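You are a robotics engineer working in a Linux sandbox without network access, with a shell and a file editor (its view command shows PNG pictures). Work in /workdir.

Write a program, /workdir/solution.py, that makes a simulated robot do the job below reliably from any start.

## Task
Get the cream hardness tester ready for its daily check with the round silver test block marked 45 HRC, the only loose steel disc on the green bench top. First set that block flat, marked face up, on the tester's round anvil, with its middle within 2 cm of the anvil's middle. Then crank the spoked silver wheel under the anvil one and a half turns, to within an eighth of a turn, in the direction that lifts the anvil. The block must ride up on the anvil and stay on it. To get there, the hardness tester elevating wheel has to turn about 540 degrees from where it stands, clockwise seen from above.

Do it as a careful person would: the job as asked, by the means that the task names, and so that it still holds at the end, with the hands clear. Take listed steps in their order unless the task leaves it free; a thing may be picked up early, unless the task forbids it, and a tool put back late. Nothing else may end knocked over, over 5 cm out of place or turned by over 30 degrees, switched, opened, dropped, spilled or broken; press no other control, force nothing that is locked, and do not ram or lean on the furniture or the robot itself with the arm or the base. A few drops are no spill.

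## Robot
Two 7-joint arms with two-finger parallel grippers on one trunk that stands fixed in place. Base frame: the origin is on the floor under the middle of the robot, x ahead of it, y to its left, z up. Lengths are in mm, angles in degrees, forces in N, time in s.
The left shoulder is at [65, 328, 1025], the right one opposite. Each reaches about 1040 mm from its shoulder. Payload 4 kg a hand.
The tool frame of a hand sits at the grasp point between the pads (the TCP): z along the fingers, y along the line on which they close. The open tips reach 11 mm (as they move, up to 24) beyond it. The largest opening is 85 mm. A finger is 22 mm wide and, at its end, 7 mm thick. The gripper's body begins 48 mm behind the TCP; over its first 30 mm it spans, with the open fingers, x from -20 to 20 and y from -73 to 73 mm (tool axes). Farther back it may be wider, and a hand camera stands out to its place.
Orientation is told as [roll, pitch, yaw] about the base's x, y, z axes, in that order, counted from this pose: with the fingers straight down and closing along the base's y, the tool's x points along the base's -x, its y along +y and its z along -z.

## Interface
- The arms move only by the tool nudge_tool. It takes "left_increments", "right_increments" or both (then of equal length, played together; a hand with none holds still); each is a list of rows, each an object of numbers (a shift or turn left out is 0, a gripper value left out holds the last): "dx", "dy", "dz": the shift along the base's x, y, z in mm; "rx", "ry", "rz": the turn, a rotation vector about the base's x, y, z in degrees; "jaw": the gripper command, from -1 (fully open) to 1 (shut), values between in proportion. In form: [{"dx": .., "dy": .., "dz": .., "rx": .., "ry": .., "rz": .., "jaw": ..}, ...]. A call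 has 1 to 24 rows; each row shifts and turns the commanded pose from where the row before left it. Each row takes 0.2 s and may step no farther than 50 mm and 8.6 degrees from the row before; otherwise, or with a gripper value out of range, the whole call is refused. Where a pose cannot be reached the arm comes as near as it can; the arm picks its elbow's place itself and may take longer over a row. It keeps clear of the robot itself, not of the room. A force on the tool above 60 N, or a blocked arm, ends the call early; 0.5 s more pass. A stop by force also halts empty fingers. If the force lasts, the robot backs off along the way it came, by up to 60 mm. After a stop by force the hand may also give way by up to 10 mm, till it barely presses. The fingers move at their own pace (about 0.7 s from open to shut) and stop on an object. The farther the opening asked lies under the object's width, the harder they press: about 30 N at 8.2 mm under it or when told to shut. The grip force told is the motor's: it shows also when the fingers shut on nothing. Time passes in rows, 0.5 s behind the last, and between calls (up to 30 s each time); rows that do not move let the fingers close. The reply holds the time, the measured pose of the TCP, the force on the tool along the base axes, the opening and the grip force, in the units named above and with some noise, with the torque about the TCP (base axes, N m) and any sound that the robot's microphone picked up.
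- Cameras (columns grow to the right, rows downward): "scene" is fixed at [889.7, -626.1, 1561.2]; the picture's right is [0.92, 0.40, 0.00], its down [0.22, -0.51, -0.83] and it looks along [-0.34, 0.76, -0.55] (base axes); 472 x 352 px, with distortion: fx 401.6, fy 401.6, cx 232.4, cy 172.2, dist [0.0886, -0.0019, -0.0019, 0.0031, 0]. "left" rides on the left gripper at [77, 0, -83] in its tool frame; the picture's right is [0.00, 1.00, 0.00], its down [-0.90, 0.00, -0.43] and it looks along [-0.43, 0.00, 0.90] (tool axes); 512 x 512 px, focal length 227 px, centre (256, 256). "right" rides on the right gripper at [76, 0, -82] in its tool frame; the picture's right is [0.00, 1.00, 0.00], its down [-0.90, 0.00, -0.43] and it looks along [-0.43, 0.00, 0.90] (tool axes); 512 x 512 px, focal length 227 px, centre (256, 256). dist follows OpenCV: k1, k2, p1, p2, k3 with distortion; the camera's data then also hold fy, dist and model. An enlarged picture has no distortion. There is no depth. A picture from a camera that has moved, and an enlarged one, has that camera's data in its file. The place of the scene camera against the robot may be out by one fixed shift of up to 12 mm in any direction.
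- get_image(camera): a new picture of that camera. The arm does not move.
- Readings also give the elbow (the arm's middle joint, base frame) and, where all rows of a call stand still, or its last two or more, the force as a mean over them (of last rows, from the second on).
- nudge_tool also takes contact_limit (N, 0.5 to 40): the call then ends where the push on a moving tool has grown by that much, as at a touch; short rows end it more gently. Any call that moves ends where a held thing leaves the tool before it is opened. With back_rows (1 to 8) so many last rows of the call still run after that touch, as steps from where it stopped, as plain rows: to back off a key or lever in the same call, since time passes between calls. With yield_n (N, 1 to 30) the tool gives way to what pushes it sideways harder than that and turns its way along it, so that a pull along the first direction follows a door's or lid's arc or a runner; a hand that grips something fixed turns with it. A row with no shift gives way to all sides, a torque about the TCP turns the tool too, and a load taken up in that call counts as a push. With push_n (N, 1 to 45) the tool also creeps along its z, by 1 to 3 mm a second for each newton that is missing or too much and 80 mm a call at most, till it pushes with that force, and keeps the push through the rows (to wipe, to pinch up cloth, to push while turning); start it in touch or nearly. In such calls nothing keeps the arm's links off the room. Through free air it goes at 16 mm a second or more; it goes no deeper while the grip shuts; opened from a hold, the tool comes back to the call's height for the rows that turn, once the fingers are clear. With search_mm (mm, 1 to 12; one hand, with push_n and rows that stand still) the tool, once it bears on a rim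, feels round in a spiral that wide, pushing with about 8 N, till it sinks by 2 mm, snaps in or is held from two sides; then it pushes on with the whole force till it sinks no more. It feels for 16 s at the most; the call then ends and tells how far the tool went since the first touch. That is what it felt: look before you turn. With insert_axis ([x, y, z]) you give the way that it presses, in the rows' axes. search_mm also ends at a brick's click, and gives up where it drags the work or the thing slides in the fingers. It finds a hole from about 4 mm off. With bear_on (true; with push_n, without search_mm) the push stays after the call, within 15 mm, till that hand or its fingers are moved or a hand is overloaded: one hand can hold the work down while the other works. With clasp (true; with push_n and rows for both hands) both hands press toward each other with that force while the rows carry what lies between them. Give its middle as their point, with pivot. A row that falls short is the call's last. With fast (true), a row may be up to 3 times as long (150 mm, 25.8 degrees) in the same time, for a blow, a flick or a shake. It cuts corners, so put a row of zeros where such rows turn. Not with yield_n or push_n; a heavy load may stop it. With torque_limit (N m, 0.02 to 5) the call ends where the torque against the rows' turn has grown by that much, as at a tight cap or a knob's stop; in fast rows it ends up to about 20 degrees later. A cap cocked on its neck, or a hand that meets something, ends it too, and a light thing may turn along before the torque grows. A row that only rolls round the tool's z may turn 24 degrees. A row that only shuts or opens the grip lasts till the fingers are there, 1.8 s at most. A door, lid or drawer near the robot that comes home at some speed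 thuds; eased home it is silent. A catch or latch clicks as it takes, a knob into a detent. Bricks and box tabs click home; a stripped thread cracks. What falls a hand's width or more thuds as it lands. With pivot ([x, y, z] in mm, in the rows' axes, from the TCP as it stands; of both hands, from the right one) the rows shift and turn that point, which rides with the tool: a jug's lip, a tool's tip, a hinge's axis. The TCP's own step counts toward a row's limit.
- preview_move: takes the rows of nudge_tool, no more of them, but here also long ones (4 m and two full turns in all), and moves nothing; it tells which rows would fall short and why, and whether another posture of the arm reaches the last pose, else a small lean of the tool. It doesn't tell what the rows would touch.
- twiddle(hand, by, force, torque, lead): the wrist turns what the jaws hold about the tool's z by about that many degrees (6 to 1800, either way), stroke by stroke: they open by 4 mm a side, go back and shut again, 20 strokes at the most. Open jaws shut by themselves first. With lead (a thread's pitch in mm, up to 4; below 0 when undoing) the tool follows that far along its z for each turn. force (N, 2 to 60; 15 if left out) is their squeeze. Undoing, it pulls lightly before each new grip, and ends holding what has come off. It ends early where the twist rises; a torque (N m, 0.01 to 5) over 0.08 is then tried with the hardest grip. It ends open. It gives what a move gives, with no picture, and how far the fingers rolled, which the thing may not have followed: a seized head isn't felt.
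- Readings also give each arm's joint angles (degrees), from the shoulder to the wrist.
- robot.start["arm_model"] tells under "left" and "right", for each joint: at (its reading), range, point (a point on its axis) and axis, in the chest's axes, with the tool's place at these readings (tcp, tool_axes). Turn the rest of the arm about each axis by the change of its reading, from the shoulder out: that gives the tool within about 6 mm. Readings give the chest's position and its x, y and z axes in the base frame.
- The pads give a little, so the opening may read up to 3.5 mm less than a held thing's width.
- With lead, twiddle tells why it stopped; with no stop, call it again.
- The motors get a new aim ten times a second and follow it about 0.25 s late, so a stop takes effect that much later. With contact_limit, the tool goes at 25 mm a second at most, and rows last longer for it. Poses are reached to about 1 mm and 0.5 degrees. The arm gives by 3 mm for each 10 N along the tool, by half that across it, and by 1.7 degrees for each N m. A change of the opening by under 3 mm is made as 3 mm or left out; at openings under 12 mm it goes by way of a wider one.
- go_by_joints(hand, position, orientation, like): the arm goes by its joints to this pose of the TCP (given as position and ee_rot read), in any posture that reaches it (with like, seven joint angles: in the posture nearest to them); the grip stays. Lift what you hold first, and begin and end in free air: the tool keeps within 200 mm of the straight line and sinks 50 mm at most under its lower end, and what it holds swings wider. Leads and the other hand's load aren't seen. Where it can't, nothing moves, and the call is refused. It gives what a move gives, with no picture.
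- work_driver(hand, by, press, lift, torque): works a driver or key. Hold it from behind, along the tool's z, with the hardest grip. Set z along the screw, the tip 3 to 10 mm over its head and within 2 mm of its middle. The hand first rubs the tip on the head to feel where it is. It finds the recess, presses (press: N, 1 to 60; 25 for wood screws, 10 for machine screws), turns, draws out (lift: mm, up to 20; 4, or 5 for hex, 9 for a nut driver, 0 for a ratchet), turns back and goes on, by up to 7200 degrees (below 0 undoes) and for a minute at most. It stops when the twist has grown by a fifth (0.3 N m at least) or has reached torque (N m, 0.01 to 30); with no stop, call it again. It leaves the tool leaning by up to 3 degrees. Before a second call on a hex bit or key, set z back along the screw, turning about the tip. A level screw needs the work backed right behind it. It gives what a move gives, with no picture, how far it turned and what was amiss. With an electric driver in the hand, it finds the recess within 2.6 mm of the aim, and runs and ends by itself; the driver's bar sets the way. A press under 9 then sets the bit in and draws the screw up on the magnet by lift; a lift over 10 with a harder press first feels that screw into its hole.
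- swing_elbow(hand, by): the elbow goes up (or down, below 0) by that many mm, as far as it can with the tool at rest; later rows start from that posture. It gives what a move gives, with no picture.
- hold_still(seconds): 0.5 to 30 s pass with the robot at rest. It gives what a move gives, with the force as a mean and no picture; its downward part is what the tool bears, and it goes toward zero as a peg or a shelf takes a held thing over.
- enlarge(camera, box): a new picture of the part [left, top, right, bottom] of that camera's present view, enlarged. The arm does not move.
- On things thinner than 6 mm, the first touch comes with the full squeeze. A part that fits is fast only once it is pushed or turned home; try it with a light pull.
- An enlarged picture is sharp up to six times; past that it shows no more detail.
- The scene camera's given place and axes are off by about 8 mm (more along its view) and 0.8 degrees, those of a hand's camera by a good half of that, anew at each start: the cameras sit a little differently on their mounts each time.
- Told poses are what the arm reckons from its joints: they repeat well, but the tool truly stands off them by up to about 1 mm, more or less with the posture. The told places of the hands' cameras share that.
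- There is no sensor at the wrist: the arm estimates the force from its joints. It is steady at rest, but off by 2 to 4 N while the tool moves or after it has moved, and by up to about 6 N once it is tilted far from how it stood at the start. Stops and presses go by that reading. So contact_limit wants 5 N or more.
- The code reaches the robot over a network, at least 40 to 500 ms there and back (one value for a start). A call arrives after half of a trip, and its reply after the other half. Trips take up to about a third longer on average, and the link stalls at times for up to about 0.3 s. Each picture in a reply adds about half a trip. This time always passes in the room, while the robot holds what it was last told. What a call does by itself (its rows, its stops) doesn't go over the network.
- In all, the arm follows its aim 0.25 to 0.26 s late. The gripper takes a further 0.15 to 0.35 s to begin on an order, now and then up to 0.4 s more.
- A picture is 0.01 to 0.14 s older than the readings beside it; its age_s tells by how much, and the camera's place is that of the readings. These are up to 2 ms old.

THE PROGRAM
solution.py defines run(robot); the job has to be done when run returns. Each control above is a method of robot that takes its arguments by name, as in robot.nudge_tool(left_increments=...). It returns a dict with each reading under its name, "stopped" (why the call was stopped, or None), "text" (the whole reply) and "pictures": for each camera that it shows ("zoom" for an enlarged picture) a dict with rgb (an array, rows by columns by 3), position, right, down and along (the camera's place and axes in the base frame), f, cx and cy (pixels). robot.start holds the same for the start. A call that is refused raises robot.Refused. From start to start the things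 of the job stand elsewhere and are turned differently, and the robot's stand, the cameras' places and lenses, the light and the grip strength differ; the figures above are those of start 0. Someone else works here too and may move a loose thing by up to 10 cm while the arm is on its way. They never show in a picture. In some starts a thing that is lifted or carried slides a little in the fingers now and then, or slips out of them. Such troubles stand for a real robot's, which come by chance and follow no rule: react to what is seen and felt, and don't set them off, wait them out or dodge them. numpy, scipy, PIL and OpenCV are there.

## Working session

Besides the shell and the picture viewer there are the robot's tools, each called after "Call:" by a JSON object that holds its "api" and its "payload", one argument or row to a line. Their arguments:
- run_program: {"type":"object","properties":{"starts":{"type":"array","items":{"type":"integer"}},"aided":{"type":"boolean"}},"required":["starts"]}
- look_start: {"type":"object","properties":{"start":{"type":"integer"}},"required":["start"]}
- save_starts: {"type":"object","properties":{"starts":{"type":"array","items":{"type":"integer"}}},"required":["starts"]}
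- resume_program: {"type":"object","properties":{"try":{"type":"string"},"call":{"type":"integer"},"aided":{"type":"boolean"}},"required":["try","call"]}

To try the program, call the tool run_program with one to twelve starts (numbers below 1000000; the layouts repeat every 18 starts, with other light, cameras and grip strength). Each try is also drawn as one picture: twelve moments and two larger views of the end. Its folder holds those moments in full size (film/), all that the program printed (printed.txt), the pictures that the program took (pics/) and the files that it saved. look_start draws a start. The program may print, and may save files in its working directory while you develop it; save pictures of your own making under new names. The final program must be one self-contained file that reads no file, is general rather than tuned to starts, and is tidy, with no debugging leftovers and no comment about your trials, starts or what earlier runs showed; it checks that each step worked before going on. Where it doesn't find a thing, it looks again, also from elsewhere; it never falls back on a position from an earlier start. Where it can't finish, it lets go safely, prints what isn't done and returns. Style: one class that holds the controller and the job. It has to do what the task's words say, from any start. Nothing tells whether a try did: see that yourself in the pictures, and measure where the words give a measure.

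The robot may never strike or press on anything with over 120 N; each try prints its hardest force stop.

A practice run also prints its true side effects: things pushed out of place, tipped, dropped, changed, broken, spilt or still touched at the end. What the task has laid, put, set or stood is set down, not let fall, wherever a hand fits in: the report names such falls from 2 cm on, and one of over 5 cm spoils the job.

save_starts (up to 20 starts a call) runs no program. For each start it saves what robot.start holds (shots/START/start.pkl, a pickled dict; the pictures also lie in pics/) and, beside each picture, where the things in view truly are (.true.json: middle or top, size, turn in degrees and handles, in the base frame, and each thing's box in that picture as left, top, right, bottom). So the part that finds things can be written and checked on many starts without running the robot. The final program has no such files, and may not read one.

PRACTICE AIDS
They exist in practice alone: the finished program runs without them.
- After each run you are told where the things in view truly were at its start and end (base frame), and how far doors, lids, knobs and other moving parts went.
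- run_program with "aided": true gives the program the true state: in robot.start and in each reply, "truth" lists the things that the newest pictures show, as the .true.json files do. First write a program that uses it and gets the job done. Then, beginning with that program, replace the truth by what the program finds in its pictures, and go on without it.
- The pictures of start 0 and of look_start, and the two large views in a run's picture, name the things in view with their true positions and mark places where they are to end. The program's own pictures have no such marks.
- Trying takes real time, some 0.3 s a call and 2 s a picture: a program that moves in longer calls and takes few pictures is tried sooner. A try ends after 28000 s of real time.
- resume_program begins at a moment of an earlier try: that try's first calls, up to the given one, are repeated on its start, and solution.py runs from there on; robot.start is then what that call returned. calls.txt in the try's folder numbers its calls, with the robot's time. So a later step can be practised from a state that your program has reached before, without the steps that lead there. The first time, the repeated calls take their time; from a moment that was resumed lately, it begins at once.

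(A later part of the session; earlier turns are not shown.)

Call:
{"api": "run_program", "payload": {
  "starts": [0,1,2,3,4,5,6,7,8,9,10,11],
  "aided": true
}}

```text
start 0: the program ran to its end; ended at 76 s after 36 calls; force stops 0; side effects: none; picture: runs/006_start0/film.png
truly, at the start (base frame, mm): test block middle [739.0, -117.0, 868.0], turned -43.0 degrees; hardness tester anvil top [880.0, 150.0, 1110.0], turned -90.0 degrees; hardness tester elevating wheel middle [875.0, 150.0, 991.0], turned to -0.0 degrees (shut 0.0, open 720.0)
truly, at the end (base frame, mm): test block middle [881.0, 151.0, 1128.0], turned -39.0 degrees; hardness tester anvil top [880.0, 150.0, 1110.0], turned -90.0 degrees; hardness tester elevating wheel middle [875.0, 150.0, 991.0], turned to -0.0 degrees (shut 0.0, open 720.0); hardness tester anvil middle [880.0, 150.0, 1076.0], slid to -0.0 (shut 0.0, open 14.0); hardness tester indenter middle [880.0, 150.0, 1199.0], slid to -0.0 (shut 0.0, open 4.0); hardness tester load lever middle [947.0, 50.0, 1406.0], turned to -0.0 degrees (shut 0.0, open 70.0)
truly, parts that move: hardness tester elevating wheel turns from 0 (shut) to 720 (open) degrees: -0 at the start, -0 to -0 on the way, -0 at the end; hardness tester indenter slides from 0 (shut) to 4 (open) mm: -0 at the start, -0 to -0 on the way, -0 at the end; hardness tester anvil slides from 0 (shut) to 14 (open) mm: -0 at the start, -0 to -0 on the way, -0 at the end; hardness tester load lever turns from 0 (shut) to 70 (open) degrees: -0 at the start, -0 to -0 on the way, -0 at the end; testing bench blocks drawer slides from 0 (shut) to 360 (open) mm: 0 at the start, 0 to 0 on the way, 0 at the end; testing bench anvils drawer slides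 from 0 (shut) to 360 (open) mm: 0 at the start, 0 to 0 on the way, 0 at the end
9.6] E [138.0, -674.1, 1254.1]
like [ 40.2  -6.4  -5.  112.6  59.8  34.9 -74.6]
19.5 left [499.5, 99.9, 1199.6] [-0.7, 60.0, 169.6] F [-0.2, 3.2, -1.4] T [-0.21, -0.17, -0.38] gap 85.1 0.1 J [42.1, -6.3, -3.7, 112.6, 60.5, 35.6, -75.2] E [29.0, 365.0, 1443.1]
23.3 left [663.8, 24.6, 1130.8] [3.6, 81.9, -146.6] F [-2.5, -1.0, -5.5] T [0.5, -0.65, 0.12] gap 85.1 0.0 J [50.4, 44.5, -5.7, 74.5, 89.2, 83.1, -118.7] E [251.9, 106.1, 1325.0]
27.2 left [710.3, 149.3, 1169.2] [-75.1, -0.2, 89.8] F [-1.1, 1.1, -2.3] T [0.11, -0.48, -0.11] gap 85.1 0.1 J [30.9, 18.4, 5.0, 105.5, 122.0, 29.3, -44.2] E [177.0, 265.9, 1423.8]
31.0 left [664.0, 276.3, 1130.1] [0.5, 82.0, 150.3] F [-1.2, 0.9, 0.1] T [-0.01, -0.16, -0.13] gap 85.1 0.0 J [-65.3, 61.5, -91.4, 117.6, 162.7, 19.8, -102.4] E [202.0, 668.1, 1230.9]
find 31.0 [739.0, -117.0, 868.0] -43.0 0 tcp [664.0, 276.3, 1130.1] 85.1 [-1.2, 0.9, 0.1] [0.5, 82.0, 150.3]
pre 35.5 [739.0, -117.0, 868.0] -43.0 0 tcp [635.1, -82.7, 971.9] 85.1 [-1.5, 0.7, -1.2] [-0.1, 68.0, 161.4]
near 38.0 [739.0, -117.0, 868.0] -43.0 0 tcp [667.7, -93.1, 892.1] 85.1 [0.2, 0.9, -2.2] [-0.1, 68.0, 161.4]
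held 42.6 [739.0, -117.0, 868.0] -42.0 0 tcp [738.6, -117.8, 871.8] 54.3 [1.0, 1.8, -1.9] [-0.1, 68.0, 161.9]
low 48.6 [697.0, 199.0, 899.0] -39.0 0 tcp [696.2, 198.1, 902.3] 54.3 [-0.3, -0.2, -9.5] [0.4, 68.0, 165.3]
high 53.3 [697.0, 201.0, 1147.0] -39.0 0 tcp [696.6, 199.7, 1150.7] 54.3 [0.8, -0.1, -8.1] [0.1, 68.0, 165.2]
edge 56.9 [836.0, 163.0, 1142.0] -39.0 0 tcp [836.2, 161.1, 1145.9] 54.3 [-1.9, 0.7, -9.7] [0.3, 68.0, 165.3]
STOPPED stopped in row 18 (left hand): the force on the tool changed by as much as was asked; the commanded pose now lies on the row's line, as far along as the tool got
61.7 left [835.8, 161.1, 1131.7] [0.0, 68.0, 165.1] F [-0.7, -0.4, -4.8] T [0.08, -0.24, -0.03] gap 54.3 30.3 J [-22.0, 47.8, -64.7, 81.7, 110.5, 29.6, -76.2] E [342.0, 454.0, 1312.0]
in 64.7 [881.0, 151.0, 1133.0] -39.0 0 tcp [880.7, 149.3, 1136.1] 54.3 [-1.8, 0.3, -7.8] [-0.3, 68.2, 164.8]
STOPPED stopped in row 14 (left hand): the force on the tool changed by as much as was asked; the commanded pose now lies on the row's line, as far along as the tool got
69.4 left [880.4, 149.0, 1131.8] [-0.2, 68.0, 164.9] F [-1.1, 1.5, -4.3] T [0.05, -0.38, -0.18] gap 54.3 29.6 J [-16.4, 51.7, -61.9, 70.9, 103.2, 28.6, -65.7] E [371.0, 430.9, 1290.0]
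placed 75.6 [881.0, 151.0, 1128.0] -39.0 0 tcp [696.3, 198.4, 1131.7] 84.7 [-0.7, -0.5, -2.2] [-0.4, 67.9, 164.7]

start 1: the program ran to its end; ended at 96 s after 60 calls; force stops 0; side effects: none; picture: runs/006_start1/film.png
truly, at the start (base frame, mm): test block middle [766.0, -53.0, 868.0], turned -163.0 degrees; hardness tester anvil top [880.0, 150.0, 1110.0], turned -90.0 degrees; hardness tester elevating wheel middle [874.0, 150.0, 991.0], turned to -0.0 degrees (shut 0.0, open 720.0)
truly, at the end (base frame, mm): test block middle [879.0, 151.0, 1128.0], turned -150.0 degrees; hardness tester anvil top [880.0, 150.0, 1110.0], turned -90.0 degrees; hardness tester elevating wheel middle [874.0, 150.0, 991.0], turned to -0.0 degrees (shut 0.0, open 720.0); hardness tester anvil middle [880.0, 150.0, 1076.0], slid to -0.0 (shut 0.0, open 14.0); hardness tester indenter middle [880.0, 150.0, 1199.0], slid to -0.0 (shut 0.0, open 4.0); hardness tester load lever middle [947.0, 50.0, 1406.0], turned to -0.0 degrees (shut 0.0, open 70.0)
truly, parts that move: hardness tester elevating wheel turns from 0 (shut) to 720 (open) degrees: -0 at the start, -0 to -0 on the way, -0 at the end; hardness tester indenter slides from 0 (shut) to 4 (open) mm: -0 at the start, -0 to -0 on the way, -0 at the end; hardness tester anvil slides from 0 (shut) to 14 (open) mm: -0 at the start, -0 to -0 on the way, -0 at the end; hardness tester load lever turns from 0 (shut) to 70 (open) degrees: -0 at the start, -0 to -0 on the way, -0 at the end; testing bench blocks drawer slides from 0 (shut) to 360 (open) mm: 0 at the start, 0 to 0 on the way, 0 at the end; testing bench anvils drawer slides from 0 (shut) to 360 (open) mm: 0 at the start, 0 to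 0 on the way, 0 at the end
eft hand): the held thing left the tool; the commanded pose is now the measured one
LOST 40.7 [745.0, -67.0, 868.0] -144.0 0 tcp [722.9, -8.0, 902.6] 7.3 [3.1, 0.6, 2.3] [0.0, 68.3, 166.0]
find 43.3 [745.0, -67.0, 868.0] -144.0 0 tcp [645.7, 12.8, 901.6] 85.0 [2.8, 0.8, 3.7] [0.6, 68.2, 166.8]
pre 45.1 [745.0, -67.0, 868.0] -144.0 0 tcp [638.3, -38.1, 971.6] 85.0 [1.7, 1.7, 2.7] [-0.9, 68.0, 164.0]
near 47.0 [745.0, -67.0, 868.0] -144.0 0 tcp [672.7, -47.9, 892.3] 85.0 [1.7, 1.2, 3.5] [0.3, 68.0, 164.8]
held 51.5 [745.0, -67.0, 868.0] -144.0 0 tcp [744.4, -67.0, 871.4] 54.2 [2.2, 2.1, 3.7] [0.0, 68.1, 164.7]
STOPPED stopped in row 11 (left hand): the held thing left the tool; the commanded pose is now the measured one
LOST 57.7 [722.0, 84.0, 868.0] -141.0 0 tcp [707.8, 139.0, 902.7] 0.0 [3.7, 1.2, 1.6] [-0.3, 68.0, 165.0]
find 59.7 [722.0, 84.0, 868.0] -141.0 0 tcp [630.4, 160.0, 902.6] 84.7 [3.4, 1.9, 4.0] [0.1, 67.6, 165.3]
pre 61.4 [722.0, 84.0, 868.0] -141.0 0 tcp [612.5, 93.9, 972.0] 85.0 [2.5, 1.0, 3.0] [0.0, 68.3, 174.6]
near 63.2 [722.0, 84.0, 868.0] -141.0 0 tcp [646.8, 90.0, 891.4] 85.0 [1.1, 1.0, 3.0] [0.0, 68.2, 174.7]
held 67.6 [722.0, 85.0, 868.0] -141.0 0 tcp [722.7, 84.6, 873.8] 55.3 [2.8, 1.3, 4.7] [-0.5, 68.0, 174.3]
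low 71.3 [695.0, 199.0, 897.0] -150.0 0 tcp [695.9, 198.7, 902.1] 55.3 [2.5, 0.6, -2.5] [0.5, 67.8, 165.2]
high 75.1 [696.0, 199.0, 1147.0] -150.0 0 tcp [696.1, 198.3, 1152.4] 55.3 [2.4, 2.3, -4.1] [-0.2, 68.2, 164.6]
edge 78.6 [836.0, 162.0, 1137.0] -150.0 0 tcp [836.9, 161.4, 1142.5] 55.3 [2.2, 1.4, -3.8] [0.2, 67.9, 165.5]
STOPPED stopped in row 15 (left hand): the force on the tool changed by as much as was asked; the commanded pose now lies on the row's line, as far along as the tool got
82.8 left [836.6, 162.3, 1133.9] [-0.3, 67.9, 165.0] F [1.7, 0.3, 0.0] T [-0.21, 0.86, 0.07] gap 55.3 39.3 J [-0.5, 33.5, -18.4, 82.4, -56.5, -5.0, 65.8] E [289.9, 338.1, 1377.0]
in 86.5 [879.0, 150.0, 1132.0] -150.0 0 tcp [879.8, 149.3, 1137.9] 55.3 [1.9, 2.3, -5.1] [-0.3, 68.1, 164.9]
STOPPED stopped in row 11 (left hand): the force on the tool changed by as much as was asked; the commanded pose now lies on the row's line, as far along as the tool got
90.2 left [879.6, 150.2, 1133.8] [-0.4, 68.0, 164.8] F [3.6, 0.7, 0.4] T [-0.28, 1.32, -0.03] gap 55.3 39.7 J [10.5, 37.7, -0.9, 72.5, -59.7, 3.7, 61.7] E [314.0, 288.0, 1358.0]
placed 95.8 [879.0, 151.0, 1128.0] -150.0 0 tcp [696.1, 198.4, 1131.2] 85.0 [3.1, 1.1, 2.8] [0.6, 68.1, 165.4]

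start 2: the program ran to its end; ended at 65 s after 36 calls; force stops 0; side effects: none; picture: runs/006_start2/film.png
truly, at the start (base frame, mm): test block middle [721.0, -104.0, 868.0], turned -35.0 degrees; hardness tester anvil top [880.0, 100.0, 1110.0], turned -90.0 degrees; hardness tester elevating wheel middle [874.0, 100.0, 991.0], turned to -0.0 degrees (shut 0.0, open 720.0)
truly, at the end (base frame, mm): test block middle [879.0, 100.0, 1128.0], turned -33.0 degrees; hardness tester anvil top [880.0, 100.0, 1110.0], turned -90.0 degrees; hardness tester elevating wheel middle [874.0, 100.0, 991.0], turned to -0.0 degrees (shut 0.0, open 720.0); hardness tester anvil middle [880.0, 100.0, 1076.0], slid to -0.0 (shut 0.0, open 14.0); hardness tester indenter middle [880.0, 100.0, 1199.0], slid to -0.0 (shut 0.0, open 4.0); hardness tester load lever middle [947.0, 0.0, 1406.0], turned to -0.0 degrees (shut 0.0, open 70.0)
truly, parts that move: hardness tester elevating wheel turns from 0 (shut) to 720 (open) degrees: -0 at the start, -0 to -0 on the way, -0 at the end; hardness tester indenter slides from 0 (shut) to 4 (open) mm: -0 at the start, -0 to -0 on the way, -0 at the end; hardness tester anvil slides from 0 (shut) to 14 (open) mm: -0 at the start, -0 to -0 on the way, -0 at the end; hardness tester load lever turns from 0 (shut) to 70 (open) degrees: -0 at the start, -0 to -0 on the way, -0 at the end; testing bench blocks drawer slides from 0 (shut) to 360 (open) mm: 0 at the start, 0 to 0 on the way, 0 at the end; testing bench anvils drawer slides from 0 (shut) to 360 (open) mm: 0 at the start, 0 to 0 on the way, 0 at the end
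.1, 84.0, 37.2, 67.8, 19.8] E [137.1, -674.1, 1255.0]
like [  41.6   -6.4   -3.9  112.7 -119.7  -35.   104.9]
15.7 left [499.8, 100.3, 1199.8] [0.4, 60.1, 170.4] F [2.5, 0.2, 0.6] T [0.04, -0.06, 0.12] gap 85.1 0.0 J [36.4, -6.4, -8.4, 112.7, -120.4, -34.2, 105.2] E [25.0, 363.1, 1443.0]
18.9 left [663.5, -25.6, 1130.3] [-1.0, 81.7, -151.1] F [0.5, -1.3, 0.3] T [0.18, -0.15, 0.32] gap 85.1 0.1 J [54.5, 49.8, -3.8, 63.2, -93.8, -85.1, 67.7] E [250.8, 71.1, 1297.0]
22.5 left [710.0, 100.6, 1170.5] [-75.4, 0.0, 89.6] F [2.3, 0.0, 0.1] T [0.07, -0.1, 0.08] gap 85.1 0.1 J [36.4, 21.2, 4.9, 101.3, -66.5, -32.9, 141.9] E [185.9, 243.9, 1416.9]
25.9 left [663.9, 225.5, 1130.1] [1.5, 81.8, 151.2] F [1.8, -0.4, 1.2] T [0.03, 0.0, 0.0] gap 85.1 0.0 J [-57.8, 49.6, -80.9, 119.3, 3.8, -25.5, 46.2] E [219.1, 603.0, 1302.0]
find 25.9 [721.0, -104.0, 868.0] -35.0 0 tcp [663.9, 225.5, 1130.1] 85.1 [1.8, -0.4, 1.2] [1.5, 81.8, 151.2]
pre 29.7 [721.0, -104.0, 868.0] -35.0 0 tcp [616.9, -69.2, 972.0] 85.1 [1.3, 0.3, -0.2] [-0.1, 67.8, 161.5]
near 32.0 [721.0, -104.0, 868.0] -35.0 0 tcp [649.4, -80.3, 891.8] 85.1 [2.1, 0.1, 0.5] [-0.2, 68.2, 161.4]
held 36.3 [721.0, -105.0, 868.0] -36.0 0 tcp [720.9, -104.8, 871.5] 55.1 [2.4, 0.4, 0.9] [0.5, 67.9, 162.1]
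low 41.3 [697.0, 149.0, 898.0] -33.0 0 tcp [697.0, 150.2, 901.9] 55.1 [1.8, -0.2, -5.7] [0.7, 68.1, 165.5]
high 44.9 [697.0, 148.0, 1148.0] -33.0 0 tcp [697.3, 148.2, 1152.2] 55.1 [1.9, -0.3, -5.4] [0.0, 67.8, 165.4]
edge 48.2 [837.0, 112.0, 1140.0] -33.0 0 tcp [837.0, 111.9, 1143.7] 55.1 [1.6, 0.2, -6.3] [-0.1, 68.1, 164.8]
STOPPED stopped in row 17 (left hand): the force on the tool changed by as much as was asked; the commanded pose now lies on the row's line, as far along as the tool got
52.5 left [835.9, 111.7, 1131.9] [0.4, 68.1, 165.3] F [1.5, 0.1, -1.0] T [0.12, 0.45, -0.02] gap 55.1 32.3 J [-0.9, 36.9, -29.3, 79.9, -74.0, -14.2, 86.5] E [310.0, 340.0, 1363.1]
in 55.4 [880.0, 100.0, 1133.0] -33.0 0 tcp [879.6, 99.9, 1136.7] 55.1 [0.9, -0.2, -5.8] [-0.1, 68.1, 164.9]
STOPPED stopped in row 13 (left hand): the force on the tool changed by as much as was asked; the commanded pose now lies on the row's line, as far along as the tool got
59.3 left [878.9, 99.7, 1131.9] [0.4, 68.1, 165.4] F [2.6, 0.7, -0.6] T [-0.05, 0.17, -0.01] gap 55.1 32.5 J [1.7, 42.5, -28.5, 69.1, -92.9, -14.4, 107.6] E [342.1, 328.1, 1337.0]
placed 65.2 [879.0, 100.0, 1128.0] -33.0 0 tcp [696.6, 149.0, 1131.6] 85.1 [2.5, 0.3, 1.2] [-0.6, 68.0, 164.4]

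start 3: the program ran to its end; ended at 73 s after 58 calls; force stops 0; side effects: test block was let fall 3 cm into its place; picture: runs/006_start3/film.png
truly, at the start (base frame, mm): test block middle [744.0, -118.0, 868.0], turned 137.0 degrees; hardness tester anvil top [880.0, 150.0, 1110.0], turned -90.0 degrees; hardness tester elevating wheel middle [875.0, 150.0, 991.0], turned to -0.0 degrees (shut 0.0, open 720.0)
truly, at the end (base frame, mm): test block middle [685.0, 186.0, 868.0], turned 156.0 degrees; hardness tester anvil top [880.0, 150.0, 1110.0], turned -90.0 degrees; hardness tester elevating wheel middle [875.0, 150.0, 991.0], turned to -0.0 degrees (shut 0.0, open 720.0); testing bench blocks drawer middle [744.0, 70.0, 667.0], slid to 0.0 (shut 0.0, open 360.0); hardness tester anvil middle [880.0, 150.0, 1076.0], slid to -0.0 (shut 0.0, open 14.0); hardness tester indenter middle [880.0, 150.0, 1199.0], slid to -0.0 (shut 0.0, open 4.0); testing bench anvils drawer middle [744.0, 70.0, 508.0], slid to 0.0 (shut 0.0, open 360.0)
truly, parts that move: hardness tester elevating wheel turns from 0 (shut) to 720 (open) degrees: -0 at the start, -0 to -0 on the way, -0 at the end; hardness tester indenter slides from 0 (shut) to 4 (open) mm: -0 at the start, -0 to -0 on the way, -0 at the end; hardness tester anvil slides from 0 (shut) to 14 (open) mm: -0 at the start, -0 to -0 on the way, -0 at the end; hardness tester load lever turns from 0 (shut) to 70 (open) degrees: -0 at the start, -0 to -0 on the way, -0 at the end; testing bench blocks drawer slides from 0 (shut) to 360 (open) mm: 0 at the start, 0 to 0 on the way, 0 at the end; testing bench anvils drawer slides from 0 (shut) to 360 (open) mm: 0 at the start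, 0 to 0 on the way, 0 at the end
.4] [3.4, 81.7, 153.6]
pre 27.5 [744.0, -118.0, 868.0] 137.0 0 tcp [639.4, -83.8, 971.0] 85.2 [2.3, 3.3, 1.3] [-0.2, 68.2, 161.5]
near 28.9 [744.0, -118.0, 868.0] 137.0 0 tcp [673.6, -94.7, 892.1] 85.2 [2.3, 2.6, 0.8] [-0.1, 68.2, 161.6]
held 32.9 [744.0, -118.0, 868.0] 137.0 0 tcp [743.6, -117.8, 872.3] 54.4 [1.5, 2.9, 2.3] [0.4, 67.6, 162.1]
STOPPED stopped in row 3 (left hand): the held thing left the tool; the commanded pose is now the measured one
LOST 35.4 [745.0, -117.0, 868.0] 138.0 0 tcp [744.9, -117.8, 905.4] 0.0 [3.0, 2.6, 1.0] [-0.3, 68.7, 161.4]
find 36.8 [745.0, -117.0, 868.0] 138.0 0 tcp [668.5, -93.2, 904.8] 85.2 [3.1, 3.0, 1.6] [0.5, 68.7, 161.9]
pre 37.9 [745.0, -117.0, 868.0] 138.0 0 tcp [640.6, -81.8, 971.3] 84.8 [2.7, 3.1, 1.0] [-0.5, 68.0, 161.4]
near 39.2 [745.0, -117.0, 868.0] 138.0 0 tcp [673.9, -94.4, 893.0] 84.8 [2.6, 2.9, 1.2] [-0.7, 68.2, 161.3]
held 43.1 [745.0, -116.0, 868.0] 138.0 0 tcp [745.6, -116.9, 872.4] 54.4 [2.5, 4.2, 1.1] [-0.1, 67.7, 161.8]
STOPPED stopped in row 15 (left hand): the held thing left the tool; the commanded pose is now the measured one
LOST 48.4 [708.0, 123.0, 868.0] 140.0 0 tcp [700.4, 175.1, 902.2] 0.0 [2.5, 3.3, 2.0] [1.2, 68.3, 165.5]
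find 50.0 [708.0, 123.0, 868.0] 140.0 0 tcp [623.2, 196.1, 902.2] 84.8 [2.9, 3.1, 0.6] [1.1, 68.3, 165.2]
pre 51.4 [708.0, 123.0, 868.0] 140.0 0 tcp [598.2, 128.7, 971.8] 84.8 [2.7, 2.8, 0.2] [0.3, 68.2, 177.9]
near 52.8 [708.0, 123.0, 868.0] 140.0 0 tcp [632.3, 125.4, 892.1] 84.8 [2.6, 1.8, 0.0] [0.0, 68.0, 177.2]
held 56.6 [708.0, 123.0, 868.0] 140.0 0 tcp [708.2, 123.2, 871.6] 55.6 [2.5, 2.1, 0.9] [0.1, 67.9, 177.3]
STOPPED stopped in row 4 (left hand): the held thing left the tool; the commanded pose is now the measured one
LOST 59.8 [698.0, 184.0, 868.0] 136.0 0 tcp [696.9, 198.5, 904.5] 44.4 [2.9, 3.0, 2.5] [-0.4, 68.4, 164.9]
find 61.6 [685.0, 186.0, 868.0] 149.0 0 tcp [619.9, 219.2, 904.7] 85.2 [2.8, 2.9, 0.2] [0.2, 68.4, 165.4]
pre 63.2 [685.0, 186.0, 868.0] 149.0 0 tcp [575.0, 182.6, 971.3] 85.2 [3.8, 2.4, 0.3] [-0.1, 68.0, -178.0]
near 64.5 [685.0, 186.0, 868.0] 149.0 0 tcp [609.9, 182.8, 892.3] 85.2 [2.6, 1.7, 1.2] [-0.3, 68.0, -178.1]
held 68.3 [686.0, 186.0, 868.0] 150.0 0 tcp [684.7, 185.8, 872.6] 55.3 [1.9, 0.9, 0.3] [-0.2, 67.9, -178.1]
STOPPED stopped in row 3 (left hand): the held thing left the tool; the commanded pose is now the measured one
LOST 70.8 [685.0, 185.0, 868.0] 156.0 0 tcp [697.8, 198.4, 904.7] 44.9 [2.6, 2.8, 1.6] [0.1, 68.5, 165.6]

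start 4: the program ran to its end; ended at 89 s after 57 calls; force stops 0; side effects: none; picture: runs/006_start4/film.png
truly, at the start (base frame, mm): test block middle [747.0, -170.0, 868.0], turned 42.0 degrees; hardness tester anvil top [880.0, 50.0, 1110.0], turned -90.0 degrees; hardness tester elevating wheel middle [874.0, 50.0, 991.0], turned to -0.0 degrees (shut 0.0, open 720.0)
truly, at the end (base frame, mm): test block middle [725.0, -80.0, 868.0], turned 34.0 degrees; hardness tester anvil top [880.0, 50.0, 1110.0], turned -90.0 degrees; hardness tester elevating wheel middle [874.0, 50.0, 991.0], turned to -0.0 degrees (shut 0.0, open 720.0); testing bench blocks drawer middle [744.0, -30.0, 667.0], slid to 0.0 (shut 0.0, open 360.0); hardness tester anvil middle [880.0, 50.0, 1076.0], slid to -0.0 (shut 0.0, open 14.0); hardness tester indenter middle [880.0, 50.0, 1199.0], slid to -0.0 (shut 0.0, open 4.0); testing bench anvils drawer middle [744.0, -30.0, 508.0], slid to 0.0 (shut 0.0, open 360.0)
truly, parts that move: hardness tester elevating wheel turns from 0 (shut) to 720 (open) degrees: -0 at the start, -0 to -0 on the way, -0 at the end; hardness tester indenter slides from 0 (shut) to 4 (open) mm: -0 at the start, -0 to -0 on the way, -0 at the end; hardness tester anvil slides from 0 (shut) to 14 (open) mm: -0 at the start, -0 to -0 on the way, -0 at the end; hardness tester load lever turns from 0 (shut) to 70 (open) degrees: -0 at the start, -0 to -0 on the way, -0 at the end; testing bench blocks drawer slides from 0 (shut) to 360 (open) mm: 0 at the start, 0 to 0 on the way, 0 at the end; testing bench anvils drawer slides from 0 (shut) to 360 (open) mm: 0 at the start, 0 to 0 on the way, 0 at the end
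0.7, 82.0, 149.2]
pre 32.6 [747.0, -170.0, 868.0] 42.0 0 tcp [645.1, -131.0, 971.8] 85.1 [1.2, -0.8, 3.5] [0.4, 68.0, 159.5]
near 34.6 [747.0, -170.0, 868.0] 42.0 0 tcp [676.5, -143.9, 892.0] 85.1 [1.9, 0.4, 2.9] [0.4, 67.9, 159.0]
held 39.4 [748.0, -169.0, 868.0] 43.0 0 tcp [747.8, -168.8, 873.3] 55.7 [2.9, 0.5, 4.8] [-0.4, 68.0, 158.3]
STOPPED stopped in row 5 (left hand): the held thing left the tool; the commanded pose is now the measured one
LOST 43.6 [744.0, -122.0, 868.0] 43.0 0 tcp [730.8, -88.1, 904.8] 0.0 [3.3, -1.8, 1.9] [0.2, 68.2, 161.2]
find 45.6 [744.0, -122.0, 868.0] 43.0 0 tcp [654.1, -67.3, 905.5] 85.1 [4.0, -0.9, 3.3] [0.7, 68.2, 161.4]
pre 47.4 [744.0, -122.0, 868.0] 43.0 0 tcp [638.6, -87.5, 971.5] 85.1 [1.6, -0.9, 2.4] [-0.3, 68.0, 161.3]
near 49.4 [744.0, -122.0, 868.0] 43.0 0 tcp [673.1, -98.8, 891.9] 85.1 [1.3, -0.9, 3.0] [-0.2, 68.1, 161.3]
held 54.1 [744.0, -122.0, 868.0] 43.0 0 tcp [744.0, -122.1, 872.3] 55.7 [1.1, 0.9, 3.4] [-0.2, 68.1, 161.4]
STOPPED stopped in row 3 (left hand): the held thing left the tool; the commanded pose is now the measured one
LOST 56.5 [744.0, -122.0, 868.0] 41.0 0 tcp [744.0, -121.0, 903.7] 45.1 [3.2, -0.6, 5.2] [0.0, 67.9, 161.2]
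find 59.0 [723.0, -123.0, 868.0] 33.0 0 tcp [668.3, -96.2, 903.7] 84.7 [2.7, -1.2, 2.6] [0.0, 67.8, 161.1]
pre 61.0 [723.0, -123.0, 868.0] 33.0 0 tcp [619.6, -85.2, 972.9] 84.7 [4.0, -0.3, 2.2] [0.3, 67.9, 161.2]
near 63.1 [723.0, -123.0, 868.0] 33.0 0 tcp [652.0, -98.7, 890.9] 84.7 [2.0, -0.7, 4.8] [0.1, 68.0, 160.6]
held 68.1 [723.0, -123.0, 868.0] 33.0 0 tcp [722.9, -122.6, 872.5] 54.3 [2.4, 0.3, 1.8] [-0.7, 68.3, 159.8]
STOPPED stopped in row 3 (left hand): the held thing left the tool; the commanded pose is now the measured one
LOST 71.1 [723.0, -124.0, 868.0] 33.0 0 tcp [723.1, -122.1, 904.7] 0.0 [1.3, -1.0, 2.3] [0.2, 68.2, 160.9]
find 73.5 [723.0, -124.0, 868.0] 33.0 0 tcp [648.3, -95.2, 904.8] 85.1 [3.1, -0.2, 1.3] [0.4, 68.1, 161.0]
pre 75.2 [723.0, -124.0, 868.0] 33.0 0 tcp [618.7, -87.1, 972.0] 85.1 [2.4, -2.6, 1.5] [-0.1, 67.9, 160.4]
near 77.4 [723.0, -124.0, 868.0] 33.0 0 tcp [652.2, -99.7, 891.4] 85.1 [1.2, -0.9, 1.7] [-0.2, 68.0, 160.3]
held 82.1 [723.0, -124.0, 868.0] 33.0 0 tcp [722.9, -123.7, 872.9] 54.3 [3.0, -0.1, 3.3] [-0.3, 68.0, 160.2]
STOPPED stopped in row 6 (left hand): the held thing left the tool; the commanded pose is now the measured one
LOST 87.0 [725.0, -80.0, 868.0] 34.0 0 tcp [710.5, -15.4, 903.4] 0.0 [1.2, -3.2, 0.5] [-0.5, 68.1, 162.3]

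start 5: the program ran to its end; ended at 104 s after 71 calls; force stops 0; side effects: none; picture: runs/006_start5/film.png
truly, at the start (base frame, mm): test block middle [734.0, -201.0, 868.0], turned 143.0 degrees; hardness tester anvil top [880.0, 100.0, 1110.0], turned -90.0 degrees; hardness tester elevating wheel middle [874.0, 100.0, 991.0], turned to -0.0 degrees (shut 0.0, open 720.0)
truly, at the end (base frame, mm): test block middle [879.0, 101.0, 1128.0], turned 165.0 degrees; hardness tester anvil top [880.0, 100.0, 1110.0], turned -90.0 degrees; hardness tester elevating wheel middle [874.0, 100.0, 991.0], turned to -0.0 degrees (shut 0.0, open 720.0); hardness tester anvil middle [880.0, 100.0, 1076.0], slid to -0.0 (shut 0.0, open 14.0); hardness tester indenter middle [880.0, 100.0, 1199.0], slid to -0.0 (shut 0.0, open 4.0); hardness tester load lever middle [947.0, 0.0, 1406.0], turned to -0.0 degrees (shut 0.0, open 70.0)
truly, parts that move: hardness tester elevating wheel turns from 0 (shut) to 720 (open) degrees: -0 at the start, -0 to -0 on the way, -0 at the end; hardness tester indenter slides from 0 (shut) to 4 (open) mm: -0 at the start, -0 to -0 on the way, -0 at the end; hardness tester anvil slides from 0 (shut) to 14 (open) mm: -0 at the start, -0 to -0 on the way, -0 at the end; hardness tester load lever turns from 0 (shut) to 70 (open) degrees: -0 at the start, -0 to -0 on the way, -0 at the end; testing bench blocks drawer slides from 0 (shut) to 360 (open) mm: 0 at the start, 0 to 0 on the way, 0 at the end; testing bench anvils drawer slides from 0 (shut) to 360 (open) mm: 0 at the start, 0 to 0 on the way, 0 at the end
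he commanded pose is now the measured one
LOST 52.3 [724.0, -169.0, 868.0] 160.0 0 tcp [724.5, -113.8, 902.9] 0.0 [0.2, -2.0, 0.5] [0.7, 68.0, 159.5]
find 54.1 [724.0, -169.0, 868.0] 160.0 0 tcp [647.5, -92.8, 903.0] 84.8 [0.0, -3.3, -1.3] [1.4, 68.0, 160.0]
pre 55.7 [724.0, -169.0, 868.0] 160.0 0 tcp [621.5, -127.6, 972.6] 84.8 [1.2, -1.4, -0.3] [0.1, 68.0, 158.1]
near 57.5 [724.0, -169.0, 868.0] 160.0 0 tcp [654.9, -141.2, 890.8] 84.8 [2.0, -2.0, 0.3] [-1.2, 67.9, 157.1]
held 61.7 [724.0, -169.0, 868.0] 160.0 0 tcp [723.2, -169.3, 872.3] 54.8 [0.6, -2.3, -0.5] [0.7, 68.2, 158.4]
STOPPED stopped in row 5 (left hand): the held thing left the tool; the commanded pose is now the measured one
LOST 65.4 [723.0, -133.0, 868.0] 159.0 0 tcp [716.2, -90.3, 905.0] 0.0 [1.8, -2.3, -1.9] [1.3, 68.3, 160.6]
find 67.0 [723.0, -133.0, 868.0] 159.0 0 tcp [638.9, -70.0, 905.1] 85.2 [0.0, -1.8, 1.3] [1.7, 68.2, 161.0]
pre 68.4 [723.0, -133.0, 868.0] 159.0 0 tcp [619.8, -95.2, 971.3] 85.2 [0.6, -1.4, -0.1] [-0.3, 67.8, 159.8]
near 70.2 [723.0, -133.0, 868.0] 159.0 0 tcp [652.2, -107.8, 892.3] 85.2 [-0.1, -1.8, -0.1] [-0.2, 67.9, 159.7]
held 74.4 [723.0, -132.0, 868.0] 160.0 0 tcp [723.3, -132.6, 872.2] 54.4 [-1.0, -1.5, -0.6] [0.4, 68.5, 160.3]
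low 79.9 [695.0, 150.0, 898.0] 165.0 1 tcp [695.8, 149.9, 902.6] 54.4 [1.1, -2.0, -5.4] [-0.3, 67.8, 164.9]
high 83.5 [697.0, 149.0, 1149.0] 165.0 1 tcp [697.8, 148.3, 1153.1] 54.4 [1.2, -2.9, -6.6] [-0.4, 67.7, 164.8]
edge 87.0 [835.0, 112.0, 1141.0] 165.0 0 tcp [835.7, 111.4, 1145.3] 54.4 [1.0, -3.4, -8.0] [0.3, 68.4, 165.0]
STOPPED stopped in row 17 (left hand): the force on the tool changed by as much as was asked; the commanded pose now lies on the row's line, as far along as the tool got
91.3 left [835.9, 111.2, 1132.3] [0.3, 68.4, 165.0] F [-0.7, -0.6, -4.2] T [0.05, 0.08, -0.22] gap 54.4 38.3 J [-2.7, 37.6, -32.6, 80.1, -71.8, -15.6, 86.2] E [313.0, 348.1, 1359.9]
in 94.1 [879.0, 102.0, 1132.0] 165.0 0 tcp [880.1, 101.0, 1135.9] 54.4 [0.4, -2.4, -8.8] [0.4, 68.1, 165.6]
STOPPED stopped in row 12 (left hand): the force on the tool changed by as much as was asked; the commanded pose now lies on the row's line, as far along as the tool got
98.0 left [880.2, 100.2, 1132.5] [0.3, 68.4, 165.5] F [0.2, -1.5, -4.2] T [0.1, 0.03, -0.22] gap 54.4 38.6 J [1.1, 42.9, -29.9, 69.1, -89.8, -15.2, 105.4] E [344.0, 331.0, 1335.0]
placed 103.5 [879.0, 101.0, 1128.0] 165.0 0 tcp [696.6, 148.9, 1131.4] 85.2 [1.2, -2.0, -0.8] [-0.3, 67.7, 164.6]

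start 6: the program ran to its end; ended at 63 s after 36 calls; force stops 0; side effects: none; picture: runs/006_start6/film.png
truly, at the start (base frame, mm): test block middle [761.0, -151.0, 868.0], turned -67.0 degrees; hardness tester anvil top [930.0, 100.0, 1110.0], turned -90.0 degrees; hardness tester elevating wheel middle [924.0, 100.0, 991.0], turned to -0.0 degrees (shut 0.0, open 720.0)
truly, at the end (base frame, mm): test block middle [931.0, 100.0, 1128.0], turned -64.0 degrees; hardness tester anvil top [930.0, 100.0, 1110.0], turned -90.0 degrees; hardness tester elevating wheel middle [924.0, 100.0, 991.0], turned to -0.0 degrees (shut 0.0, open 720.0); hardness tester anvil middle [930.0, 100.0, 1076.0], slid to -0.0 (shut 0.0, open 14.0); hardness tester indenter middle [930.0, 100.0, 1199.0], slid to -0.0 (shut 0.0, open 4.0); hardness tester load lever middle [997.0, 0.0, 1406.0], turned to -0.0 degrees (shut 0.0, open 70.0)
truly, parts that move: hardness tester elevating wheel turns from 0 (shut) to 720 (open) degrees: -0 at the start, -0 to -0 on the way, -0 at the end; hardness tester indenter slides from 0 (shut) to 4 (open) mm: -0 at the start, -0 to -0 on the way, -0 at the end; hardness tester anvil slides from 0 (shut) to 14 (open) mm: -0 at the start, -0 to -0 on the way, -0 at the end; hardness tester load lever turns from 0 (shut) to 70 (open) degrees: -0 at the start, -0 to -0 on the way, -0 at the end; testing bench blocks drawer slides from 0 (shut) to 360 (open) mm: 0 at the start, 0 to 0 on the way, 0 at the end; testing bench anvils drawer slides from 0 (shut) to 360 (open) mm: 0 at the start, 0 to 0 on the way, 0 at the end
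[135.9, -673.0, 1256.1]
like [  41.6   -6.4   -3.9  112.7 -119.7  -35.   104.9]
15.8 left [499.7, 100.3, 1199.9] [0.2, 59.9, 170.1] F [1.3, -1.6, -0.9] T [0.14, -0.24, 0.26] gap 85.2 0.1 J [40.8, -6.5, -4.3, 112.7, -120.3, -34.7, 105.5] E [27.0, 365.9, 1442.9]
19.1 left [713.4, -25.1, 1130.9] [-0.3, 82.0, -150.0] F [-0.6, 0.1, -2.7] T [0.21, -0.34, -0.06] gap 85.2 0.1 J [52.3, 54.3, -0.6, 53.5, -95.1, -81.1, 73.1] E [273.0, 63.0, 1269.9]
22.3 left [760.5, 99.7, 1169.7] [-74.8, -0.2, 89.7] F [0.2, -1.4, -3.8] T [0.13, -0.48, 0.04] gap 85.2 0.0 J [35.7, 26.3, 9.1, 92.6, -70.1, -26.8, 146.1] E [214.9, 224.9, 1402.0]
26.2 left [713.3, 224.3, 1129.9] [2.1, 81.9, 152.2] F [1.3, -0.4, -2.1] T [-0.09, -0.33, 0.0] gap 85.2 0.1 J [-52.8, 55.6, -81.5, 110.9, -5.9, -22.3, 60.2] E [259.1, 610.0, 1267.8]
find 26.2 [761.0, -151.0, 868.0] -67.0 0 tcp [713.3, 224.3, 1129.9] 85.2 [1.3, -0.4, -2.1] [2.1, 81.9, 152.2]
pre 29.8 [761.0, -151.0, 868.0] -67.0 0 tcp [657.6, -114.2, 971.9] 85.2 [1.2, -0.3, -4.4] [-0.5, 68.0, 159.9]
near 31.0 [761.0, -151.0, 868.0] -67.0 0 tcp [690.5, -125.8, 892.3] 85.2 [-1.3, -0.2, -1.6] [-0.6, 68.1, 159.9]
held 35.3 [761.0, -152.0, 868.0] -68.0 0 tcp [760.5, -151.8, 871.3] 54.7 [-0.6, -0.5, -0.9] [0.7, 68.2, 161.2]
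low 40.5 [747.0, 148.0, 899.0] -64.0 0 tcp [746.8, 148.0, 902.6] 54.7 [-0.3, 0.2, -8.8] [0.9, 68.4, 165.5]
high 44.0 [747.0, 149.0, 1148.0] -63.0 1 tcp [747.3, 149.5, 1151.6] 54.7 [-0.6, -1.5, -10.2] [0.0, 67.8, 165.2]
edge 46.3 [886.0, 111.0, 1141.0] -63.0 1 tcp [886.3, 111.6, 1144.4] 54.7 [-0.2, 0.1, -9.7] [0.0, 67.8, 165.2]
STOPPED stopped in row 18 (left hand): the force on the tool changed by as much as was asked; the commanded pose now lies on the row's line, as far along as the tool got
50.5 left [886.4, 112.1, 1131.3] [0.6, 68.2, 165.8] F [0.5, 1.2, -6.8] T [0.03, -0.4, -0.11] gap 54.7 32.9 J [-4.6, 45.9, -40.5, 68.0, -86.7, -19.6, 109.3] E [358.0, 361.0, 1320.9]
in 53.9 [931.0, 100.0, 1131.0] -64.0 0 tcp [930.9, 100.5, 1134.5] 54.7 [1.6, -1.1, -8.2] [0.0, 68.1, 164.7]
STOPPED stopped in row 12 (left hand): the force on the tool changed by as much as was asked; the commanded pose now lies on the row's line, as far along as the tool got
57.0 left [930.6, 99.8, 1131.4] [0.4, 68.2, 165.1] F [-0.1, -0.6, -4.5] T [-0.14, -0.18, 0.03] gap 54.7 33.6 J [-2.6, 53.6, -45.9, 54.6, -97.4, -23.3, 128.3] E [394.9, 353.1, 1277.9]
placed 62.5 [931.0, 100.0, 1128.0] -64.0 0 tcp [746.5, 149.5, 1131.6] 85.2 [-1.5, -0.6, -4.4] [-0.4, 67.8, 164.9]

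start 7: the program ran to its end; ended at 63 s after 36 calls; force stops 0; side effects: none; picture: runs/006_start7/film.png
truly, at the start (base frame, mm): test block middle [699.0, -45.0, 868.0], turned -63.0 degrees; hardness tester anvil top [880.0, 100.0, 1110.0], turned -90.0 degrees; hardness tester elevating wheel middle [874.0, 100.0, 991.0], turned to -0.0 degrees (shut 0.0, open 720.0)
truly, at the end (base frame, mm): test block middle [880.0, 98.0, 1128.0], turned -63.0 degrees; hardness tester anvil top [880.0, 100.0, 1110.0], turned -90.0 degrees; hardness tester elevating wheel middle [874.0, 100.0, 991.0], turned to -0.0 degrees (shut 0.0, open 720.0); hardness tester anvil middle [880.0, 100.0, 1076.0], slid to -0.0 (shut 0.0, open 14.0); hardness tester indenter middle [880.0, 100.0, 1199.0], slid to -0.0 (shut 0.0, open 4.0); hardness tester load lever middle [947.0, 0.0, 1406.0], turned to -0.0 degrees (shut 0.0, open 70.0)
truly, parts that move: hardness tester elevating wheel turns from 0 (shut) to 720 (open) degrees: -0 at the start, -0 to -0 on the way, -0 at the end; hardness tester indenter slides from 0 (shut) to 4 (open) mm: -0 at the start, -0 to -0 on the way, -0 at the end; hardness tester anvil slides from 0 (shut) to 14 (open) mm: -0 at the start, -0 to -0 on the way, -0 at the end; hardness tester load lever turns from 0 (shut) to 70 (open) degrees: -0 at the start, -0 to -0 on the way, -0 at the end; testing bench blocks drawer slides from 0 (shut) to 360 (open) mm: 0 at the start, 0 to 0 on the way, 0 at the end; testing bench anvils drawer slides from 0 (shut) to 360 (open) mm: 0 at the start, 0 to 0 on the way, 0 at the end
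5, 58.0, 83.8, 37.4, 68.2, 19.7] E [137.0, -673.9, 1254.9]
like [  41.6   -6.4   -3.9  112.7 -119.8  -35.   104.9]
16.4 left [499.7, 99.7, 1200.4] [-0.2, 59.9, 169.9] F [2.0, -2.1, 2.6] T [0.21, 0.61, 0.41] gap 85.3 0.0 J [39.4, -6.3, -5.9, 112.5, -120.4, -35.2, 105.5] E [27.0, 363.9, 1443.1]
19.3 left [663.5, -25.3, 1130.1] [0.0, 82.0, -150.0] F [1.7, -0.6, 2.2] T [-0.15, 0.69, 0.42] gap 85.3 0.1 J [54.7, 49.9, -3.5, 63.3, -93.8, -85.1, 67.3] E [250.1, 71.2, 1295.9]
23.0 left [710.5, 99.8, 1171.2] [-75.1, 0.1, 89.7] F [2.1, -2.5, 3.1] T [0.12, 0.75, 0.52] gap 85.3 0.1 J [36.8, 21.1, 5.2, 100.9, -67.7, -32.6, 143.0] E [185.0, 242.9, 1417.0]
26.5 left [663.2, 225.0, 1129.5] [-0.6, 81.8, 149.4] F [2.1, -0.5, 3.2] T [0.28, 0.72, 0.08] gap 85.3 0.2 J [-57.7, 49.3, -80.6, 119.6, 3.8, -26.0, 46.2] E [219.1, 602.0, 1304.0]
find 26.5 [699.0, -45.0, 868.0] -63.0 0 tcp [663.2, 225.0, 1129.5] 85.3 [2.1, -0.5, 3.2] [-0.6, 81.8, 149.4]
pre 29.8 [699.0, -45.0, 868.0] -63.0 0 tcp [594.5, -15.0, 973.4] 85.3 [2.3, -2.6, 2.6] [1.0, 68.0, 165.2]
near 32.0 [699.0, -45.0, 868.0] -63.0 0 tcp [625.8, -25.5, 890.1] 85.3 [2.0, -1.0, 0.9] [-0.2, 68.0, 164.2]
held 36.0 [699.0, -45.0, 868.0] -63.0 0 tcp [698.5, -44.7, 872.3] 54.7 [1.9, -2.3, 3.0] [-0.5, 68.0, 164.0]
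low 40.1 [697.0, 148.0, 898.0] -62.0 0 tcp [695.9, 147.9, 901.8] 54.7 [2.4, -1.5, -5.9] [0.7, 68.1, 165.9]
high 43.8 [697.0, 149.0, 1147.0] -63.0 0 tcp [695.9, 149.5, 1151.8] 54.7 [1.5, -2.4, -3.7] [0.4, 68.1, 165.3]
edge 46.2 [838.0, 112.0, 1138.0] -63.0 0 tcp [837.3, 112.5, 1143.3] 54.7 [1.9, -0.8, -3.0] [0.2, 67.8, 165.2]
STOPPED stopped in row 16 (left hand): the force on the tool changed by as much as was asked; the commanded pose now lies on the row's line, as far along as the tool got
50.2 left [837.2, 112.5, 1132.6] [-0.6, 67.9, 164.4] F [4.4, -2.3, 0.6] T [0.3, 0.86, 0.33] gap 54.7 38.5 J [-0.5, 36.8, -28.7, 79.4, -76.3, -14.1, 88.9] E [309.9, 338.2, 1362.9]
in 53.8 [881.0, 99.0, 1132.0] -63.0 0 tcp [879.8, 99.0, 1137.1] 54.7 [1.7, -1.6, -2.2] [0.5, 68.1, 165.5]
STOPPED stopped in row 12 (left hand): the force on the tool changed by as much as was asked; the commanded pose now lies on the row's line, as far along as the tool got
57.3 left [879.6, 99.3, 1132.6] [-0.1, 68.0, 164.9] F [1.7, 0.3, 2.0] T [0.36, 0.98, 0.12] gap 54.7 38.9 J [1.5, 42.7, -29.1, 68.7, -93.2, -15.0, 108.4] E [343.0, 329.1, 1336.0]
placed 63.1 [880.0, 98.0, 1128.0] -63.0 0 tcp [696.4, 147.8, 1132.3] 85.3 [2.1, -0.2, 1.7] [-0.3, 68.0, 164.5]

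start 8: the program ran to its end; ended at 122 s after 76 calls; force stops 0; side effects: none; picture: runs/006_start8/film.png
truly, at the start (base frame, mm): test block middle [735.0, -78.0, 868.0], turned -148.0 degrees; hardness tester anvil top [880.0, 100.0, 1110.0], turned -90.0 degrees; hardness tester elevating wheel middle [874.0, 100.0, 991.0], turned to -0.0 degrees (shut 0.0, open 720.0)
truly, at the end (base frame, mm): test block middle [895.0, 96.0, 1128.0], turned 165.0 degrees; hardness tester anvil top [880.0, 100.0, 1110.0], turned -90.0 degrees; hardness tester elevating wheel middle [874.0, 100.0, 991.0], turned to -0.0 degrees (shut 0.0, open 720.0); hardness tester anvil middle [880.0, 100.0, 1076.0], slid to -0.0 (shut 0.0, open 14.0); hardness tester indenter middle [880.0, 100.0, 1199.0], slid to -0.0 (shut 0.0, open 4.0)
truly, parts that move: hardness tester elevating wheel turns from 0 (shut) to 720 (open) degrees: -0 at the start, -0 to -0 on the way, -0 at the end; hardness tester indenter slides from 0 (shut) to 4 (open) mm: -0 at the start, -0 to -0 on the way, -0 at the end; hardness tester anvil slides from 0 (shut) to 14 (open) mm: -0 at the start, -0 to -0 on the way, -0 at the end; testing bench blocks drawer slides from 0 (shut) to 360 (open) mm: 0 at the start, 0 to 0 on the way, 0 at the end; testing bench anvils drawer slides from 0 (shut) to 360 (open) mm: 0 at the start, 0 to 0 on the way, 0 at the end
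.7, 150.4, 1152.7] 29.3 [1.4, -2.3, -0.5] [-0.6, 68.3, 164.5]
find 66.8 [696.0, 150.0, 868.0] -144.0 0 tcp [619.1, 171.7, 1152.5] 85.3 [1.6, -3.9, -0.2] [-0.1, 68.1, 165.0]
pre 69.0 [696.0, 150.0, 868.0] -144.0 0 tcp [586.1, 151.3, 972.3] 85.3 [0.6, -2.7, 1.0] [-0.2, 68.1, 178.6]
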